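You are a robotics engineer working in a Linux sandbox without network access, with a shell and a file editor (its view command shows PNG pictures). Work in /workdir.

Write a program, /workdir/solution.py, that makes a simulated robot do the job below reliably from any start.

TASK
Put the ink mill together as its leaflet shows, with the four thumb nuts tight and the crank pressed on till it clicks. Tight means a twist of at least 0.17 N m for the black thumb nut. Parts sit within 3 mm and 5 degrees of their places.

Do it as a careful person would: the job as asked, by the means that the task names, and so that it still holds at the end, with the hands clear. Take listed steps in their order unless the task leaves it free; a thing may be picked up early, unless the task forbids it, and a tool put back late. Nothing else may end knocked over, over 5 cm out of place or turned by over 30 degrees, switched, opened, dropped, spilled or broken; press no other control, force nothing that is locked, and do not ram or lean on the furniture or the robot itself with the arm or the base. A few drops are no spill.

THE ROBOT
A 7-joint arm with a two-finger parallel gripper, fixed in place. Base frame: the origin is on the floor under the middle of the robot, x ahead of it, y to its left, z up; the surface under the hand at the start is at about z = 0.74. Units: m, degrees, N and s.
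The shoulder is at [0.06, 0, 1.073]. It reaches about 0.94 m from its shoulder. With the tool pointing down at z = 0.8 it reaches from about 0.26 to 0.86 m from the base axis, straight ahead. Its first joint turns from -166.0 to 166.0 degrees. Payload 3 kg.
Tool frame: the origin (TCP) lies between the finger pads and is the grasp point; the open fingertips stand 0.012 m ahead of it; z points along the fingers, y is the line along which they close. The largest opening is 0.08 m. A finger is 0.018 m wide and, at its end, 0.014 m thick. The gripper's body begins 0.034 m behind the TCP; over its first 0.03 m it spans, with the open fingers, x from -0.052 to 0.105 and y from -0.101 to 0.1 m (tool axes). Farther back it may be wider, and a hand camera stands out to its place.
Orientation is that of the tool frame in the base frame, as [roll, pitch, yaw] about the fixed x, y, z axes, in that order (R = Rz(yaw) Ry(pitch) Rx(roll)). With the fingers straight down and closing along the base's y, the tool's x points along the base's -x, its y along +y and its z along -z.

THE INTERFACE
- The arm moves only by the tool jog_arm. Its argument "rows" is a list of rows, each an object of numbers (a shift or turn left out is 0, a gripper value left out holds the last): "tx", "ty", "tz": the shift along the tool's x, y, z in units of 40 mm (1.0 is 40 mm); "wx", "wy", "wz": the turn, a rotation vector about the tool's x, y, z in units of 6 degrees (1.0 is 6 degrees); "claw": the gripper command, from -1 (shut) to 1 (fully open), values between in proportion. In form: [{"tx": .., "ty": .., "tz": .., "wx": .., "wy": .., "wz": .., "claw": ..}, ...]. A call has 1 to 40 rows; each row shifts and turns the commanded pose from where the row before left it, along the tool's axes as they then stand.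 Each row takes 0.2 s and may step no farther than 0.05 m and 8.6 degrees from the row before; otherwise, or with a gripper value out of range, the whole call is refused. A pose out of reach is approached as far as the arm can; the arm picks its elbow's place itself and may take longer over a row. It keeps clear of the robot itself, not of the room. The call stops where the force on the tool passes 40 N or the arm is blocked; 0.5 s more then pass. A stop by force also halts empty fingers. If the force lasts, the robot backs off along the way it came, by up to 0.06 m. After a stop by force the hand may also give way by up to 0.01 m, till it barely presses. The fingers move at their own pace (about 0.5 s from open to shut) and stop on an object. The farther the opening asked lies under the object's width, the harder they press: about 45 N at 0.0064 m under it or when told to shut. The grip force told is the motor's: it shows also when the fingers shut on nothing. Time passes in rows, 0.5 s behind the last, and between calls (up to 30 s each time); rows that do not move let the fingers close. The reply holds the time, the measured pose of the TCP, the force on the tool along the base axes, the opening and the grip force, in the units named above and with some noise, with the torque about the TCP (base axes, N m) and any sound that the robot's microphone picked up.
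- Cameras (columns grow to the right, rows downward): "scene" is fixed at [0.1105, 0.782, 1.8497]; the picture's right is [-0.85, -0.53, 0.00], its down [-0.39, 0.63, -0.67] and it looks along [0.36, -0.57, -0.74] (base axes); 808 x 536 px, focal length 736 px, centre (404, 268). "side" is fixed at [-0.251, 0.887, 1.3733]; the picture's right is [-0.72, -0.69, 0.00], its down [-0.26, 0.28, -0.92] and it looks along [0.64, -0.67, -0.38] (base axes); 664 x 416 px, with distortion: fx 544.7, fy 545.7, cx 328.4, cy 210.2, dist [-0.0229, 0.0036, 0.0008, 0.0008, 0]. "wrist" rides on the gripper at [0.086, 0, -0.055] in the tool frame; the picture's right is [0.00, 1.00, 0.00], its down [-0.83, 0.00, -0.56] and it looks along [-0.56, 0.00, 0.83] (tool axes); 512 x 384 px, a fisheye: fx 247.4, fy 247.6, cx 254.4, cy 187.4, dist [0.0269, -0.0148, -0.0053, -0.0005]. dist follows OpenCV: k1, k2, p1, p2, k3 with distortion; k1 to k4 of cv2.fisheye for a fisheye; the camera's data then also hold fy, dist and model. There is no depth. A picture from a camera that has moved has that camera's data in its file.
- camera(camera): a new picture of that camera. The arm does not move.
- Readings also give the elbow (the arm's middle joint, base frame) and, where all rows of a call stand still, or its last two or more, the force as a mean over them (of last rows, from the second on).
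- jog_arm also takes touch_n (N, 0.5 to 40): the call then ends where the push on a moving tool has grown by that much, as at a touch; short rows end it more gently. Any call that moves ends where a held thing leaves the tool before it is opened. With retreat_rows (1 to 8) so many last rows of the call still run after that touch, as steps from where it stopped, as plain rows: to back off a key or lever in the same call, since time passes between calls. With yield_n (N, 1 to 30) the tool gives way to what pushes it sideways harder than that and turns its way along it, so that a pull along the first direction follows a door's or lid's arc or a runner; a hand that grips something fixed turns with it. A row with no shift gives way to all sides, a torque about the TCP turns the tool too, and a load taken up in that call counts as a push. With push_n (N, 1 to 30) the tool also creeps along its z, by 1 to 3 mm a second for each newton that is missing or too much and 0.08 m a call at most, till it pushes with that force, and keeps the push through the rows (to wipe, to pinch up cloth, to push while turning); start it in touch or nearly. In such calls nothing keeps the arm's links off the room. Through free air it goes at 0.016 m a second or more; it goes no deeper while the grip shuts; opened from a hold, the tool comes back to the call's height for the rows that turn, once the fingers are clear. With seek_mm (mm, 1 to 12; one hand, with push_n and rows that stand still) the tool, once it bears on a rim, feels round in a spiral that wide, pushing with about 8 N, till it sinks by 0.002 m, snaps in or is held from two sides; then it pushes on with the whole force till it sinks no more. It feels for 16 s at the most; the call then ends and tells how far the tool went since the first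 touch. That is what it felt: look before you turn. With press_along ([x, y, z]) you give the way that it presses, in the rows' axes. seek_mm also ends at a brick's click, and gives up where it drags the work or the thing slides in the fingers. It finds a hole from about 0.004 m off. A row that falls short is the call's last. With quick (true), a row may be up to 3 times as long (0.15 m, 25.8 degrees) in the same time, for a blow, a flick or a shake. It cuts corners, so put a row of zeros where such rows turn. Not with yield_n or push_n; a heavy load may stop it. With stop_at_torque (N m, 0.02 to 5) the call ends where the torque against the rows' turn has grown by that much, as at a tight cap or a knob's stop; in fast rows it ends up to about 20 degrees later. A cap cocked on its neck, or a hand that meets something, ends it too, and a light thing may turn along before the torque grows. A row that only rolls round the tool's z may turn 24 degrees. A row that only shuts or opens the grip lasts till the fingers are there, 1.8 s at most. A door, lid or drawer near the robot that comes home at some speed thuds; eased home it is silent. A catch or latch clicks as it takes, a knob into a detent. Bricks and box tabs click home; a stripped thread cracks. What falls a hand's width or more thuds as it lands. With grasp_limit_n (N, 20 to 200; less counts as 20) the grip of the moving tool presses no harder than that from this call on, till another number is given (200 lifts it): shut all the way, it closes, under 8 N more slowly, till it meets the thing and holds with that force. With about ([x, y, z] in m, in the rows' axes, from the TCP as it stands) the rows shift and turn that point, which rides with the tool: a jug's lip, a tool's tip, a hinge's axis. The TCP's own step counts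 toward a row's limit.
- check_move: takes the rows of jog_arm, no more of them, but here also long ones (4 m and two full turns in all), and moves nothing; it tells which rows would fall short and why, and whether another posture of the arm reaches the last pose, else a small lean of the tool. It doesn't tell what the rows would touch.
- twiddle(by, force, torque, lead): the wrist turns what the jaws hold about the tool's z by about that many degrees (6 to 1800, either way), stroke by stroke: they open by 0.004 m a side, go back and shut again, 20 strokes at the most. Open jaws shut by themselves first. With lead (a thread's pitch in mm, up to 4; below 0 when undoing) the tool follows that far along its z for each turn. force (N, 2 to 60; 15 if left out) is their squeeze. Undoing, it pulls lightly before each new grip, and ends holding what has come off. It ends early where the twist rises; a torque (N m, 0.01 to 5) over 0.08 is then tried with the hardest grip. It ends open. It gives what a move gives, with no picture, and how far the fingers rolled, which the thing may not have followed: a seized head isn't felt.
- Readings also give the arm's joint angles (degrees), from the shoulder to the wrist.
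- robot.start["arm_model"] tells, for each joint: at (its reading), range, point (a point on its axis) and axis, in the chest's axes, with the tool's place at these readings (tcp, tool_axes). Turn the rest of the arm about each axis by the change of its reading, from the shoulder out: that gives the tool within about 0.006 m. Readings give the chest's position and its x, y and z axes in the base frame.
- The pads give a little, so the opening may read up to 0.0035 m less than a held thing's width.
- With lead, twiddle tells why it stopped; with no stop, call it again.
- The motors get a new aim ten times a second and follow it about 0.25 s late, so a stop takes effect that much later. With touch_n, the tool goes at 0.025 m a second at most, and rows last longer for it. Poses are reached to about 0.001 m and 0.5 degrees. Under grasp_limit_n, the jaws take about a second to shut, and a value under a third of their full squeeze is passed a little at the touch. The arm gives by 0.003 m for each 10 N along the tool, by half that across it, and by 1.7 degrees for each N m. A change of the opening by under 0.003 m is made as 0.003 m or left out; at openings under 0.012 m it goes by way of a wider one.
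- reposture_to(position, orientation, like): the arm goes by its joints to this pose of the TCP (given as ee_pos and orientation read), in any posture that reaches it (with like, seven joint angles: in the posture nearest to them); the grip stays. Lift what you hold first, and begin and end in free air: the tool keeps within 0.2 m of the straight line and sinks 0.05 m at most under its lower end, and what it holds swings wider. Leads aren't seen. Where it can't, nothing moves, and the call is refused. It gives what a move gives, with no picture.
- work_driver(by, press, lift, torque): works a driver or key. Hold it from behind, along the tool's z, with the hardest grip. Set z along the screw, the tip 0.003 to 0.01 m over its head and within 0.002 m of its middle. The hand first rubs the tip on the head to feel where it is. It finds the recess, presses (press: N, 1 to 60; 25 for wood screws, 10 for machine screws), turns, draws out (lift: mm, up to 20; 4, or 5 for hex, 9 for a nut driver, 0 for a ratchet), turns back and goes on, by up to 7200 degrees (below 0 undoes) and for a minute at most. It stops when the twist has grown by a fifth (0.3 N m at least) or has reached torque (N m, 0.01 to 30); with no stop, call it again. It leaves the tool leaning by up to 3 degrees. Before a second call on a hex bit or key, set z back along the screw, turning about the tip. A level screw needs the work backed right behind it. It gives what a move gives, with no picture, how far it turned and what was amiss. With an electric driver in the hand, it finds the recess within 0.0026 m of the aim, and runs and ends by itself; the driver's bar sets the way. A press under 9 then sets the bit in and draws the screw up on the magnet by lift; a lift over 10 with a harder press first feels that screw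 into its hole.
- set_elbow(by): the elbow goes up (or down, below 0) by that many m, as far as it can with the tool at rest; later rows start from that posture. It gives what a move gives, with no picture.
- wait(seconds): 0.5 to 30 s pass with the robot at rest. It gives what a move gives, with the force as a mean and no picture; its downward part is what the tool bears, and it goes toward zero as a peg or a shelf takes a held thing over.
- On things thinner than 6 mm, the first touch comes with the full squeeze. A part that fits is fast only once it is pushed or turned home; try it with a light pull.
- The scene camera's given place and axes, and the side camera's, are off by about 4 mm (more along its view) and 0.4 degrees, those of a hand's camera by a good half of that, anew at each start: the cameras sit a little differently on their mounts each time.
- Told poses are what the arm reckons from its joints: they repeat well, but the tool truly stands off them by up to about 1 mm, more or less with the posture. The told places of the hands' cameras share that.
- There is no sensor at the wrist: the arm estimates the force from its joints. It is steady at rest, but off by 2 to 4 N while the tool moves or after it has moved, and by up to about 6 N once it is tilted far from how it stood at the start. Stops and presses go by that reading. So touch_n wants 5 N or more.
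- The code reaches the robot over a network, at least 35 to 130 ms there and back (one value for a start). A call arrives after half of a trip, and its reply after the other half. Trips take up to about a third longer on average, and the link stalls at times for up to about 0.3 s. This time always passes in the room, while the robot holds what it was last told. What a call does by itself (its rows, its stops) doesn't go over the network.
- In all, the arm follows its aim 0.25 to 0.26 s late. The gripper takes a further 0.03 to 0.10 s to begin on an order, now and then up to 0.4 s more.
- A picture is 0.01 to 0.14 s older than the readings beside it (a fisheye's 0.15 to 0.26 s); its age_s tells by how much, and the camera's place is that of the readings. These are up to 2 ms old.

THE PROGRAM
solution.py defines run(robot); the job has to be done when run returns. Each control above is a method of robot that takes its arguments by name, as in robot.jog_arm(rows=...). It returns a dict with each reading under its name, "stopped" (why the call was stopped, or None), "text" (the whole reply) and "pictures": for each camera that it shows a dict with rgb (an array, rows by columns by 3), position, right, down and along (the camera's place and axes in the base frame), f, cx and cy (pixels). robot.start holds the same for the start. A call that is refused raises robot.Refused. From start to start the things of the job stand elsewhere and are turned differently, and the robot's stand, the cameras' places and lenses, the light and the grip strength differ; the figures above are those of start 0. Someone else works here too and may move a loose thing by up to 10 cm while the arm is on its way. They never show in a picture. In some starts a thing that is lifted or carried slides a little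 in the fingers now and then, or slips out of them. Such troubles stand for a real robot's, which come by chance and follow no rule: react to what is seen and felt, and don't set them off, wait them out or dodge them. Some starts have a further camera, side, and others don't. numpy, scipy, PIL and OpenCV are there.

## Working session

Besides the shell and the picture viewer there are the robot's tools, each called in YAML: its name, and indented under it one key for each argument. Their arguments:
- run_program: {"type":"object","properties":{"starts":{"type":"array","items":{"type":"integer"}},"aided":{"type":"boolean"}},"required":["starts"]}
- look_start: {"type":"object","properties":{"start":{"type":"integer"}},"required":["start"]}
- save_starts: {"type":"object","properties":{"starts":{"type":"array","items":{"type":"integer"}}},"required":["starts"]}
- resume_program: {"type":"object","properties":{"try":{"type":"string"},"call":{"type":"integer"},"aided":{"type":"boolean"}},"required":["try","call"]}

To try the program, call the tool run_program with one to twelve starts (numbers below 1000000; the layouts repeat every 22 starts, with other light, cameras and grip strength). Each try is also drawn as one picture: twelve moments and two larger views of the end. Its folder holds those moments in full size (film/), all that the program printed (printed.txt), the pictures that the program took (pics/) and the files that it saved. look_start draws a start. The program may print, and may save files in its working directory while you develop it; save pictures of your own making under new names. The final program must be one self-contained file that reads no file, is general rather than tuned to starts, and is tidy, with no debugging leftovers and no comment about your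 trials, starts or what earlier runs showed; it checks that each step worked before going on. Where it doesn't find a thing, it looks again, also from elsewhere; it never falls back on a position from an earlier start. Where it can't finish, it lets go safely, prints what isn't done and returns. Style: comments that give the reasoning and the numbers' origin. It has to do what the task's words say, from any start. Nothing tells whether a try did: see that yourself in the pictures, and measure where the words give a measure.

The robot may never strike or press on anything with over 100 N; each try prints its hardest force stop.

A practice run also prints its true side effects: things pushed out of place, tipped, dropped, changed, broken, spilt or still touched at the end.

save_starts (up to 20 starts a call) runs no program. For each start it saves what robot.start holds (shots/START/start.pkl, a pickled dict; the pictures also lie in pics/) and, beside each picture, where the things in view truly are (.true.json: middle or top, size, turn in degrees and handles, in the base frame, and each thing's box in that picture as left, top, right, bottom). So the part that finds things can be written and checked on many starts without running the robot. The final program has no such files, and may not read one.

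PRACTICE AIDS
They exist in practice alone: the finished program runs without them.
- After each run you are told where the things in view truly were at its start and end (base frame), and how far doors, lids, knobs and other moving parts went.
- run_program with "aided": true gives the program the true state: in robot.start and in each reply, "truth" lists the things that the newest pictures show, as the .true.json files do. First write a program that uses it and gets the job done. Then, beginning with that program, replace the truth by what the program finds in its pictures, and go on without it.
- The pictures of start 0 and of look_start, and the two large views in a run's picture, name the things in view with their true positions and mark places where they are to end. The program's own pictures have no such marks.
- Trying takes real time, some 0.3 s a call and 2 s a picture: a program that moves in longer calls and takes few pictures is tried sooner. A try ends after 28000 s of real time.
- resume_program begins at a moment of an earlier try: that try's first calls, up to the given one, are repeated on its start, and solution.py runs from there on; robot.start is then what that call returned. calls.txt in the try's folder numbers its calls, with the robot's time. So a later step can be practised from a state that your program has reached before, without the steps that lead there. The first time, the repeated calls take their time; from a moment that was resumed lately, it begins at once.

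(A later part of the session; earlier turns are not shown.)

run_program:
  starts: [51,47,50,49,45,38]

```text
start 51: the program crashed; ended at 44 s after 22 calls; force stops 0; side effects: none; picture: runs/024_start51/film.png
truly, at the start (base frame, m): blue catch dish middle [0.822, -0.019, 0.748], turned -61.0 degrees; brass bearing block middle [0.825, 0.375, 0.751], turned 106.0 degrees; brass bearing block middle [0.515, 0.468, 0.751], turned -44.0 degrees; brass bearing block middle [0.355, 0.491, 0.751], turned -106.0 degrees; brass bearing block middle [0.342, 0.596, 0.751], turned 48.0 degrees; brass bearing block middle [0.754, 0.455, 0.751], turned -43.0 degrees; brass bearing block middle [0.344, 0.422, 0.751], turned 138.0 degrees; white roller middle [0.773, 0.174, 0.764], turned -135.0 degrees; white roller middle [0.861, 0.261, 0.764], turned -135.0 degrees; grey drive roller middle [0.821, 0.21, 0.764], turned 44.0 degrees; cap bar middle [0.48, 0.409, 0.751], turned -155.0 degrees; cap bar middle [0.652, 0.515, 0.751], turned -100.0 degrees; copper hopper middle [0.518, 0.613, 0.758], turned -44.0 degrees; red gear guard middle [0.927, 0.096, 0.777], turned -70.0 degrees; black thumb nut middle [0.193, 0.525, 0.748], turned -3.0 degrees; black thumb nut middle [0.48, 0.551, 0.748], turned 144.0 degrees
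truly, at the end (base frame, m): blue catch dish middle [0.822, -0.019, 0.748], turned -61.0 degrees; brass bearing block middle [0.825, 0.375, 0.751], turned 106.0 degrees; brass bearing block middle [0.515, 0.468, 0.751], turned -44.0 degrees; brass bearing block middle [0.355, 0.491, 0.751], turned -106.0 degrees; brass bearing block middle [0.342, 0.596, 0.751], turned 48.0 degrees; brass bearing block middle [0.754, 0.455, 0.751], turned -43.0 degrees; brass bearing block middle [0.344, 0.422, 0.751], turned 138.0 degrees; white roller middle [0.773, 0.174, 0.764], turned -135.0 degrees; white roller middle [0.861, 0.261, 0.764], turned -135.0 degrees; grey drive roller middle [0.821, 0.21, 0.764], turned 44.0 degrees; cap bar middle [0.48, 0.409, 0.751], turned -155.0 degrees; cap bar middle [0.652, 0.515, 0.751], turned -100.0 degrees; copper hopper middle [0.518, 0.613, 0.758], turned -44.0 degrees; red gear guard middle [0.927, 0.096, 0.777], turned -70.0 degrees; black thumb nut middle [0.193, 0.525, 0.748], turned -3.0 degrees; black thumb nut middle [0.48, 0.551, 0.748], turned 144.0 degrees
Traceback (most recent call last):
  File "solution.py", line 2101, in run
    if experiment(job, steps):  #DEV
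       ~~~~~~~~~~^^^^^^^^^^^^
  File "solution.py", line 2195, in experiment
    store(job,n); state['dropped']=False
    ~~~~~^^^^^^^
  File "solution.py", line 2160, in store
    _P(open(f'state{n}.pkl','wb')).dump((n,_S['calls'],d,bb,[vars(p) for p in b.parts]))
    ~~~~~~~~~~~~~~~~~~~~~~~~~~~~~~~~~~~^^^^^^^^^^^^^^^^^^^^^^^^^^^^^^^^^^^^^^^^^^^^^^^^^
AttributeError: Can't get local object 'experiment.<locals>.put_in'

start 47: the program crashed; ended at 46 s after 23 calls; force stops 0; side effects: none; picture: runs/024_start47/film.png
truly, at the start (base frame, m): blue catch dish middle [0.432, -0.414, 0.748], turned -43.0 degrees; brass bearing block middle [0.533, 0.023, 0.751], turned 41.0 degrees; brass bearing block middle [0.666, 0.084, 0.751], turned -31.0 degrees; brass bearing block middle [0.486, 0.181, 0.751], turned -54.0 degrees; brass bearing block middle [0.548, -0.199, 0.751], turned 159.0 degrees; brass bearing block middle [0.713, -0.267, 0.751], turned -72.0 degrees; brass bearing block middle [0.589, 0.231, 0.751], turned -137.0 degrees; white roller middle [0.6, -0.361, 0.764], turned 159.0 degrees; white roller middle [0.715, -0.406, 0.764], turned 159.0 degrees; grey drive roller middle [0.652, -0.39, 0.764], turned -22.0 degrees; cap bar middle [0.493, -0.191, 0.751], turned 166.0 degrees; cap bar middle [0.759, 0.032, 0.751], turned -2.0 degrees; copper hopper middle [0.47, -0.059, 0.758], turned -19.0 degrees; red gear guard middle [0.69, -0.559, 0.777], turned -123.0 degrees; black thumb nut middle [0.736, 0.193, 0.748], turned 130.0 degrees; black thumb nut middle [0.608, 0.036, 0.748], turned -3.0 degrees
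truly, at the end (base frame, m): blue catch dish middle [0.432, -0.414, 0.748], turned -43.0 degrees; brass bearing block middle [0.533, 0.023, 0.751], turned 41.0 degrees; brass bearing block middle [0.666, 0.084, 0.751], turned -31.0 degrees; brass bearing block middle [0.486, 0.181, 0.751], turned -54.0 degrees; brass bearing block middle [0.548, -0.199, 0.751], turned 159.0 degrees; brass bearing block middle [0.713, -0.267, 0.751], turned -72.0 degrees; brass bearing block middle [0.589, 0.231, 0.751], turned -137.0 degrees; white roller middle [0.6, -0.361, 0.764], turned 159.0 degrees; white roller middle [0.715, -0.406, 0.764], turned 159.0 degrees; grey drive roller middle [0.652, -0.39, 0.764], turned -22.0 degrees; cap bar middle [0.493, -0.191, 0.751], turned 166.0 degrees; cap bar middle [0.759, 0.032, 0.751], turned -2.0 degrees; copper hopper middle [0.47, -0.059, 0.758], turned -19.0 degrees; red gear guard middle [0.69, -0.559, 0.777], turned -123.0 degrees; black thumb nut middle [0.736, 0.193, 0.748], turned 130.0 degrees; black thumb nut middle [0.608, 0.036, 0.748], turned -3.0 degrees
Traceback (most recent call last):
  File "solution.py", line 2101, in run
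    if experiment(job, steps):  #DEV
       ~~~~~~~~~~^^^^^^^^^^^^
  File "solution.py", line 2195, in experiment
    store(job,n); state['dropped']=False
    ~~~~~^^^^^^^
  File "solution.py", line 2160, in store
    _P(open(f'state{n}.pkl','wb')).dump((n,_S['calls'],d,bb,[vars(p) for p in b.parts]))
    ~~~~~~~~~~~~~~~~~~~~~~~~~~~~~~~~~~~^^^^^^^^^^^^^^^^^^^^^^^^^^^^^^^^^^^^^^^^^^^^^^^^^
AttributeError: Can't get local object 'experiment.<locals>.put_in'

start 50: the program crashed; ended at 43 s after 22 calls; force stops 0; side effects: none; picture: runs/024_start50/film.png
truly, at the start (base frame, m): blue catch dish middle [0.467, -0.242, 0.748], turned 144.0 degrees; brass bearing block middle [0.574, -0.229, 0.751], turned -32.0 degrees; brass bearing block middle [0.78, -0.02, 0.751], turned 103.0 degrees; brass bearing block middle [0.772, 0.083, 0.751], turned -141.0 degrees; brass bearing block middle [0.386, 0.091, 0.751], turned -41.0 degrees; brass bearing block middle [0.506, 0.133, 0.751], turned 136.0 degrees; brass bearing block middle [0.518, -0.107, 0.751], turned -67.0 degrees; white roller middle [0.644, -0.318, 0.764], turned -162.0 degrees; white roller middle [0.762, -0.28, 0.764], turned -162.0 degrees; grey drive roller middle [0.703, -0.307, 0.764], turned 18.0 degrees; cap bar middle [0.518, -0.015, 0.751], turned -60.0 degrees; cap bar middle [0.638, 0.139, 0.751], turned 0.0 degrees; copper hopper middle [0.714, 0.274, 0.758], turned 100.0 degrees; red gear guard middle [0.694, -0.454, 0.777], turned -110.0 degrees; black thumb nut middle [0.526, 0.309, 0.748], turned 17.0 degrees; black thumb nut middle [0.626, 0.35, 0.748], turned -41.0 degrees
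truly, at the end (base frame, m): blue catch dish middle [0.467, -0.242, 0.748], turned 144.0 degrees; brass bearing block middle [0.574, -0.229, 0.751], turned -32.0 degrees; brass bearing block middle [0.78, -0.02, 0.751], turned 103.0 degrees; brass bearing block middle [0.772, 0.083, 0.751], turned -141.0 degrees; brass bearing block middle [0.386, 0.091, 0.751], turned -41.0 degrees; brass bearing block middle [0.506, 0.133, 0.751], turned 136.0 degrees; brass bearing block middle [0.518, -0.107, 0.751], turned -67.0 degrees; white roller middle [0.644, -0.318, 0.764], turned -162.0 degrees; white roller middle [0.762, -0.28, 0.764], turned -162.0 degrees; grey drive roller middle [0.703, -0.307, 0.764], turned 18.0 degrees; cap bar middle [0.518, -0.015, 0.751], turned -60.0 degrees; cap bar middle [0.638, 0.139, 0.751], turned 0.0 degrees; copper hopper middle [0.714, 0.274, 0.758], turned 100.0 degrees; red gear guard middle [0.694, -0.454, 0.777], turned -110.0 degrees; black thumb nut middle [0.526, 0.309, 0.748], turned 17.0 degrees; black thumb nut middle [0.626, 0.35, 0.748], turned -41.0 degrees
Traceback (most recent call last):
  File "solution.py", line 2101, in run
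    if experiment(job, steps):  #DEV
       ~~~~~~~~~~^^^^^^^^^^^^
  File "solution.py", line 2195, in experiment
    store(job,n); state['dropped']=False
    ~~~~~^^^^^^^
  File "solution.py", line 2160, in store
    _P(open(f'state{n}.pkl','wb')).dump((n,_S['calls'],d,bb,[vars(p) for p in b.parts]))
    ~~~~~~~~~~~~~~~~~~~~~~~~~~~~~~~~~~~^^^^^^^^^^^^^^^^^^^^^^^^^^^^^^^^^^^^^^^^^^^^^^^^^
AttributeError: Can't get local object 'experiment.<locals>.put_in'

start 49: the program crashed; ended at 48 s after 24 calls; force stops 0; side effects: none; picture: runs/024_start49/film.png
truly, at the start (base frame, m): blue catch dish middle [0.542, -0.292, 0.748], turned -4.0 degrees; brass bearing block middle [0.565, -0.198, 0.751], turned -151.0 degrees; brass bearing block middle [0.597, 0.235, 0.751], turned 80.0 degrees; brass bearing block middle [0.504, -0.133, 0.751], turned -60.0 degrees; brass bearing block middle [0.578, 0.027, 0.751], turned 159.0 degrees; brass bearing block middle [0.702, 0.013, 0.751], turned 123.0 degrees; brass bearing block middle [0.57, 0.17, 0.751], turned -167.0 degrees; white roller middle [0.682, -0.331, 0.764], turned -178.0 degrees; white roller middle [0.806, -0.327, 0.764], turned -178.0 degrees; grey drive roller middle [0.741, -0.337, 0.764], turned 2.0 degrees; cap bar middle [0.77, -0.083, 0.751], turned 4.0 degrees; cap bar middle [0.633, 0.081, 0.751], turned 1.0 degrees; copper hopper middle [0.797, 0.133, 0.758], turned -94.0 degrees; red gear guard middle [0.715, -0.459, 0.777], turned -84.0 degrees; black thumb nut middle [0.683, 0.288, 0.748], turned -115.0 degrees; black thumb nut middle [0.487, -0.183, 0.748], turned 126.0 degrees
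truly, at the end (base frame, m): blue catch dish middle [0.542, -0.292, 0.748], turned -4.0 degrees; brass bearing block middle [0.565, -0.198, 0.751], turned -151.0 degrees; brass bearing block middle [0.597, 0.235, 0.751], turned 80.0 degrees; brass bearing block middle [0.504, -0.133, 0.751], turned -60.0 degrees; brass bearing block middle [0.578, 0.027, 0.751], turned 159.0 degrees; brass bearing block middle [0.702, 0.013, 0.751], turned 123.0 degrees; brass bearing block middle [0.57, 0.17, 0.751], turned -167.0 degrees; white roller middle [0.682, -0.331, 0.764], turned -178.0 degrees; white roller middle [0.806, -0.327, 0.764], turned -178.0 degrees; grey drive roller middle [0.741, -0.337, 0.764], turned 2.0 degrees; cap bar middle [0.77, -0.083, 0.751], turned 4.0 degrees; cap bar middle [0.633, 0.081, 0.751], turned 1.0 degrees; copper hopper middle [0.797, 0.133, 0.758], turned -94.0 degrees; red gear guard middle [0.715, -0.459, 0.777], turned -84.0 degrees; black thumb nut middle [0.683, 0.288, 0.748], turned -115.0 degrees; black thumb nut middle [0.487, -0.183, 0.748], turned 126.0 degrees
Traceback (most recent call last):
  File "solution.py", line 2101, in run
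    if experiment(job, steps):  #DEV
       ~~~~~~~~~~^^^^^^^^^^^^
  File "solution.py", line 2195, in experiment
    store(job,n); state['dropped']=False
    ~~~~~^^^^^^^
  File "solution.py", line 2160, in store
    _P(open(f'state{n}.pkl','wb')).dump((n,_S['calls'],d,bb,[vars(p) for p in b.parts]))
    ~~~~~~~~~~~~~~~~~~~~~~~~~~~~~~~~~~~^^^^^^^^^^^^^^^^^^^^^^^^^^^^^^^^^^^^^^^^^^^^^^^^^
AttributeError: Can't get local object 'experiment.<locals>.put_in'

start 45: the program crashed; ended at 47 s after 23 calls; force stops 0; side effects: none; picture: runs/024_start45/film.png
truly, at the start (base frame, m): blue catch dish middle [0.586, -0.326, 0.748], turned -108.0 degrees; brass bearing block middle [0.764, 0.345, 0.751], turned -3.0 degrees; brass bearing block middle [0.571, -0.168, 0.751], turned 139.0 degrees; brass bearing block middle [0.589, 0.049, 0.751], turned 119.0 degrees; brass bearing block middle [0.71, -0.179, 0.751], turned -44.0 degrees; brass bearing block middle [0.855, 0.04, 0.751], turned -168.0 degrees; brass bearing block middle [0.711, 0.081, 0.751], turned 91.0 degrees; white roller middle [0.724, -0.295, 0.764], turned -170.0 degrees; white roller middle [0.847, -0.274, 0.764], turned -170.0 degrees; grey drive roller middle [0.784, -0.293, 0.764], turned 9.0 degrees; cap bar middle [0.448, 0.292, 0.751], turned 9.0 degrees; cap bar middle [0.591, -0.06, 0.751], turned -16.0 degrees; copper hopper middle [0.866, 0.254, 0.758], turned 129.0 degrees; red gear guard middle [0.786, -0.449, 0.777], turned -113.0 degrees; black thumb nut middle [0.458, 0.121, 0.748], turned -157.0 degrees; black thumb nut middle [0.666, 0.356, 0.748], turned -89.0 degrees
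truly, at the end (base frame, m): blue catch dish middle [0.586, -0.326, 0.748], turned -108.0 degrees; brass bearing block middle [0.764, 0.345, 0.751], turned -3.0 degrees; brass bearing block middle [0.571, -0.168, 0.751], turned 139.0 degrees; brass bearing block middle [0.589, 0.049, 0.751], turned 119.0 degrees; brass bearing block middle [0.71, -0.179, 0.751], turned -44.0 degrees; brass bearing block middle [0.855, 0.04, 0.751], turned -168.0 degrees; brass bearing block middle [0.711, 0.081, 0.751], turned 91.0 degrees; white roller middle [0.724, -0.295, 0.764], turned -170.0 degrees; white roller middle [0.847, -0.274, 0.764], turned -170.0 degrees; grey drive roller middle [0.784, -0.293, 0.764], turned 9.0 degrees; cap bar middle [0.448, 0.292, 0.751], turned 9.0 degrees; cap bar middle [0.591, -0.06, 0.751], turned -16.0 degrees; copper hopper middle [0.866, 0.254, 0.758], turned 129.0 degrees; red gear guard middle [0.786, -0.449, 0.777], turned -113.0 degrees; black thumb nut middle [0.458, 0.121, 0.748], turned -157.0 degrees; black thumb nut middle [0.666, 0.356, 0.748], turned -89.0 degrees
Traceback (most recent call last):
  File "solution.py", line 2101, in run
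    if experiment(job, steps):  #DEV
       ~~~~~~~~~~^^^^^^^^^^^^
  File "solution.py", line 2195, in experiment
    store(job,n); state['dropped']=False
    ~~~~~^^^^^^^
  File "solution.py", line 2160, in store
    _P(open(f'state{n}.pkl','wb')).dump((n,_S['calls'],d,bb,[vars(p) for p in b.parts]))
    ~~~~~~~~~~~~~~~~~~~~~~~~~~~~~~~~~~~^^^^^^^^^^^^^^^^^^^^^^^^^^^^^^^^^^^^^^^^^^^^^^^^^
AttributeError: Can't get local object 'experiment.<locals>.put_in'

start 38: the program crashed; ended at 46 s after 24 calls; force stops 0; side effects: none; picture: runs/024_start38/film.png
truly, at the start (base frame, m): blue catch dish middle [0.047, -0.54, 0.748], turned 174.0 degrees; brass bearing block middle [0.404, -0.687, 0.751], turned -93.0 degrees; brass bearing block middle [0.391, -0.399, 0.751], turned -147.0 degrees; brass bearing block middle [0.701, -0.231, 0.751], turned 134.0 degrees; brass bearing block middle [0.38, -0.247, 0.751], turned -18.0 degrees; brass bearing block middle [0.586, -0.299, 0.751], turned 175.0 degrees; brass bearing block middle [0.556, -0.338, 0.751], turned 72.0 degrees; white roller middle [0.208, -0.665, 0.764], turned 141.0 degrees; white roller middle [0.303, -0.744, 0.764], turned 141.0 degrees; grey drive roller middle [0.249, -0.709, 0.764], turned -40.0 degrees; cap bar middle [0.272, -0.401, 0.751], turned -3.0 degrees; cap bar middle [0.565, -0.396, 0.751], turned -50.0 degrees; copper hopper middle [0.705, -0.462, 0.758], turned -101.0 degrees; red gear guard middle [0.148, -0.838, 0.777], turned -138.0 degrees; black thumb nut middle [0.436, -0.214, 0.748], turned 22.0 degrees; black thumb nut middle [0.483, -0.128, 0.748], turned 139.0 degrees
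truly, at the end (base frame, m): blue catch dish middle [0.047, -0.54, 0.748], turned 174.0 degrees; brass bearing block middle [0.404, -0.687, 0.751], turned -93.0 degrees; brass bearing block middle [0.391, -0.399, 0.751], turned -147.0 degrees; brass bearing block middle [0.701, -0.231, 0.751], turned 134.0 degrees; brass bearing block middle [0.38, -0.247, 0.751], turned -18.0 degrees; brass bearing block middle [0.586, -0.299, 0.751], turned 175.0 degrees; brass bearing block middle [0.556, -0.338, 0.751], turned 72.0 degrees; white roller middle [0.208, -0.665, 0.764], turned 141.0 degrees; white roller middle [0.303, -0.744, 0.764], turned 141.0 degrees; grey drive roller middle [0.249, -0.709, 0.764], turned -40.0 degrees; cap bar middle [0.272, -0.401, 0.751], turned -3.0 degrees; cap bar middle [0.565, -0.396, 0.751], turned -50.0 degrees; copper hopper middle [0.705, -0.462, 0.758], turned -101.0 degrees; red gear guard middle [0.148, -0.838, 0.777], turned -138.0 degrees; black thumb nut middle [0.436, -0.214, 0.748], turned 22.0 degrees; black thumb nut middle [0.483, -0.128, 0.748], turned 139.0 degrees
Traceback (most recent call last):
  File "solution.py", line 2101, in run
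    if experiment(job, steps):  #DEV
       ~~~~~~~~~~^^^^^^^^^^^^
  File "solution.py", line 2195, in experiment
    store(job,n); state['dropped']=False
    ~~~~~^^^^^^^
  File "solution.py", line 2160, in store
    _P(open(f'state{n}.pkl','wb')).dump((n,_S['calls'],d,bb,[vars(p) for p in b.parts]))
    ~~~~~~~~~~~~~~~~~~~~~~~~~~~~~~~~~~~^^^^^^^^^^^^^^^^^^^^^^^^^^^^^^^^^^^^^^^^^^^^^^^^^
AttributeError: Can't get local object 'experiment.<locals>.put_in'
```

```bash
cd /workdir/dev; ls; cat x_dev.py; cat inj_drop.py; cat build.py
```

```text
M3.pkl
base0.py
build.py
cal6.pkl
camutil.py
e1.py
e2.py
ed.py
exp.py
frame0.pkl
frames.pkl
h1.pkl
h2.pkl
hh.py
inj_a.py
inj_drop.py
joint.py
joint0.pkl
leaf.pkl
lg.py
m_frame.py
metro.py
mm.py
mont.py
o0
o1.txt
o2.txt
o7
off.py
old
p1_geom.py
p2_shapes.py
p3_find.py
p4_arm.py
p5_plan.py
p6_job.py
p6_old.py
rep.py
sheet.py
st.py
stats.py
t.py
t1.py
t10.py
t11.py
t12.py
t13.py
t14.py
t15.py
t16.py
t17.py
t18.py
t2.py
t3.py
t4.py
t5.py
t6.py
t7.py
t8.py
t9.py
x.py
x_dev.py
x_exp.py


import pickle,time,os,sys
np.set_printoptions(precision=2,suppress=True,linewidth=170)
_S=dict(calls=0,pic=0,f=None)
def _w(s):
    if _S['f'] is None: _S['f']=open('log.txt','w')
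    _S['f'].write(s+'\n'); _S['f'].flush()
def _fmt(a):
    if isinstance(a,np.ndarray) and a.shape==(6,) and abs(a).max()<3.2: return '['+' '.join(f'{x:.1f}' for x in a[:3]*1000)+' | '+' '.join(f'{x:.1f}' for x in np.degrees(a[3:]))+']'
    if isinstance(a,np.ndarray): return '['+' '.join(f'{x:.3g}' for x in a.ravel())+']'
    if isinstance(a,(float,np.floating)): return f'{a:.3g}'
    if isinstance(a,(tuple,list)): return '('+' '.join(map(_fmt,a))+')'
    return str(a)
def note(*a): _w('# '+' '.join(map(_fmt,a)))
def sketch(tag,v,items,cover=()):
    sc=2; im=np.clip(cv2.resize(v.rgb,None,fx=sc,fy=sc,interpolation=cv2.INTER_CUBIC)*1.3,0,255).astype(np.uint8)
    for k,(sh,T) in enumerate(items):
        e=Edges(v,sh,T,2,[*v.cover,*cover,*items[:k]])
        if not len(e.points): continue
        for p,m,s in zip((v.project(apply(T,e.points))+0.5)*sc-0.5,e.misses(T),e.strength):
            cv2.circle(im,(int(p[0]*16),int(p[1]*16)),8,(0,255,255) if abs(m)<1 and s>6 else (255,0,0),-1,cv2.LINE_AA,4)
    name=f"s{_S['calls']:03d}{tag}"
    cv2.imwrite(name+'.jpg',im[...,::-1]); _w('# picture '+name)
class Logged:
    def __init__(s,r): s.r=r; s.start=r.start; s.Refused=r.Refused
    def __getattr__(s,n):
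        def f(**k):
            rep=getattr(s.r,n)(**k); _S['calls']+=1
            kk={a:(len(b) if a=='rows' else b) for a,b in k.items()}
            if n=='camera':
                _w(f"{_S['calls']} camera"); pickle.dump(rep['pictures'][k['camera']],open(f"c{_S['calls']:03d}.pkl",'wb'))
            elif 'ee_pos' in rep:
                extra=[l for l in rep['text'].split('\n') if l.split(':')[0] not in ('t','ee_pos','orientation','contact_force','wrist_torque','width','finger_force','joint angles','elbow','chest position','chest axes',"joints allow a turn about the tool's z of")]
                _w(f"{_S['calls']} {n} {_fmt(list(kk.items()))} t={rep['t']} p={rep['ee_pos']} F={rep['contact_force']} M={rep['wrist_torque']} w={rep['width']} g={rep['finger_force']} e={np.linalg.norm(rep['elbow']-posture(pose(rep['ee_pos'],Rotation.from_euler('xyz',rep['orientation'],degrees=True).as_matrix()))[0]):.2f} q={[round(x) for x in rep['joint angles']]} {' / '.join(extra)}")
            else: _w(f"{_S['calls']} {n} {rep['text']}")
            return rep
        return f
_K={k.name:k for k in [*WANTED,FRAME,LEAFLET]}
class _P(pickle.Pickler):
    def persistent_id(s,o): return o.name if isinstance(o,Kind) else None
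class _U(pickle.Unpickler):
    def persistent_load(s,n): return _K[n]
def store(job,n):
    b=job.bench; note('======== step',n,'call',_S['calls'],'cpu',time.process_time())
    d={k:v for k,v in vars(job).items() if k not in('robot','arm','bench','seats','hold','held')}
    bb={k:v for k,v in vars(b).items() if k not in('parts','frame','leaflet')}
    _P(open(f'state{n}.pkl','wb')).dump((n,_S['calls'],d,bb,[vars(p) for p in b.parts]))
def load_state(job,path):
    n,calls,d,bb,parts=_U(open(path,'rb')).load()
    vars(job).update(d); job.bench=b=Bench.__new__(Bench); vars(b).update(bb); b.parts=[Part(**p) for p in parts]; b.frame=b.parts[0]; b.leaflet=b.parts[1]; job.hold=None; job.tint=d.get('tint')
    return n,calls
def restore(job,steps):
    if job.robot.start['t']<0.5 or not RESUME: return False
    n,_S['calls']=load_state(job,RESUME)
    del steps[:n]
    return True
def experiment(job,steps): return False
ORDER=(17,10,0,16,1,12,7,9,18,11,2,13)
def experiment(job, steps):
    job.locate(); store(job,0)
    rng=np.random.default_rng(int(abs(job.mount[0,3])*1e7))
    bench,arm=job.bench,job.arm
    state={}
    def put_in(seat,goal):
        part=job.hold.part
        if not state['dropped']:
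            state['dropped']=True
            spot=bench.free_spots(part)[0]
            hang=arm.T[2,3]-apply(arm.T@job.hold.in_hand,part.kind.shape.corners)[:,2].min()
            x=polar(arm.T); x[:3]=polar(pose(spot)@DOWN)[:3]; x[2]=TABLE_Z+TALLEST+hang; x[5]=np.clip(x[5]+rng.uniform(-60,60),-80,170)
            job.go(from_polar(x))
            y=x.copy(); y[3:5]+=rng.uniform(-25,25,2); y[0]-=0.02
            arm.follow(curved(x,y),min(0.08,arm.width+0.006)); arm.grip(0.08); arm.grip(0)
            note('INJECTED drop',part.kind.name,apply(inv(bench.frame.T),spot))
            job.check_grip()
        job.line_up(seat,goal)
        note('RECOVERED',part.kind.name)
        job.set_aside(seat); part.fitted=True
    job.put_in=put_in
    for n in ORDER:
        store(job,n); state['dropped']=False
        try: job.fill(steps[n])
        except Trouble as t:
            print('FAILED',n,t); note('FAILED',n,t)
            with contextlib.suppress(Trouble):
                if job.hold: job.set_aside(steps[n])
    return True
TRIES=8
import sys,re
parts=['p1_geom.py','p2_shapes.py','p3_find.py','p4_arm.py','p5_plan.py','p6_job.py']
s=''.join(open('/workdir/dev/'+f).read() for f in parts)
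if sys.argv[1:]==['final']:
    s=''.join(l[4:].replace('  #UNDENT','') if '#UNDENT' in l else l for l in s.splitlines(True) if not l.rstrip().endswith('#DEV'))
else:
    extra=[open(a).read() for a in sys.argv[1:] if a.endswith('.py')]; sys.argv=[a for a in sys.argv if a==sys.argv[0] or not a.endswith('.py')]
    resume=f'/workdir/runs/{sys.argv[1]}/state{sys.argv[2]}.pkl' if sys.argv[1:] else None
    s+=open('/workdir/dev/x_dev.py').read()+f'RESUME={resume!r}\n'+''.join(extra)
    if resume or extra: s=s.replace('View(robot.start["pictures"]["wrist"]).told','(View(robot.start["pictures"]["wrist"]).told if "wrist" in robot.start["pictures"] else pose())')
    if resume:
        ns={}; exec(s,ns); print('resume at call',ns['_U'](open(resume,'rb')).load()[1])
open('/workdir/solution.py','w').write(s); compile(s,'solution.py','exec')
```

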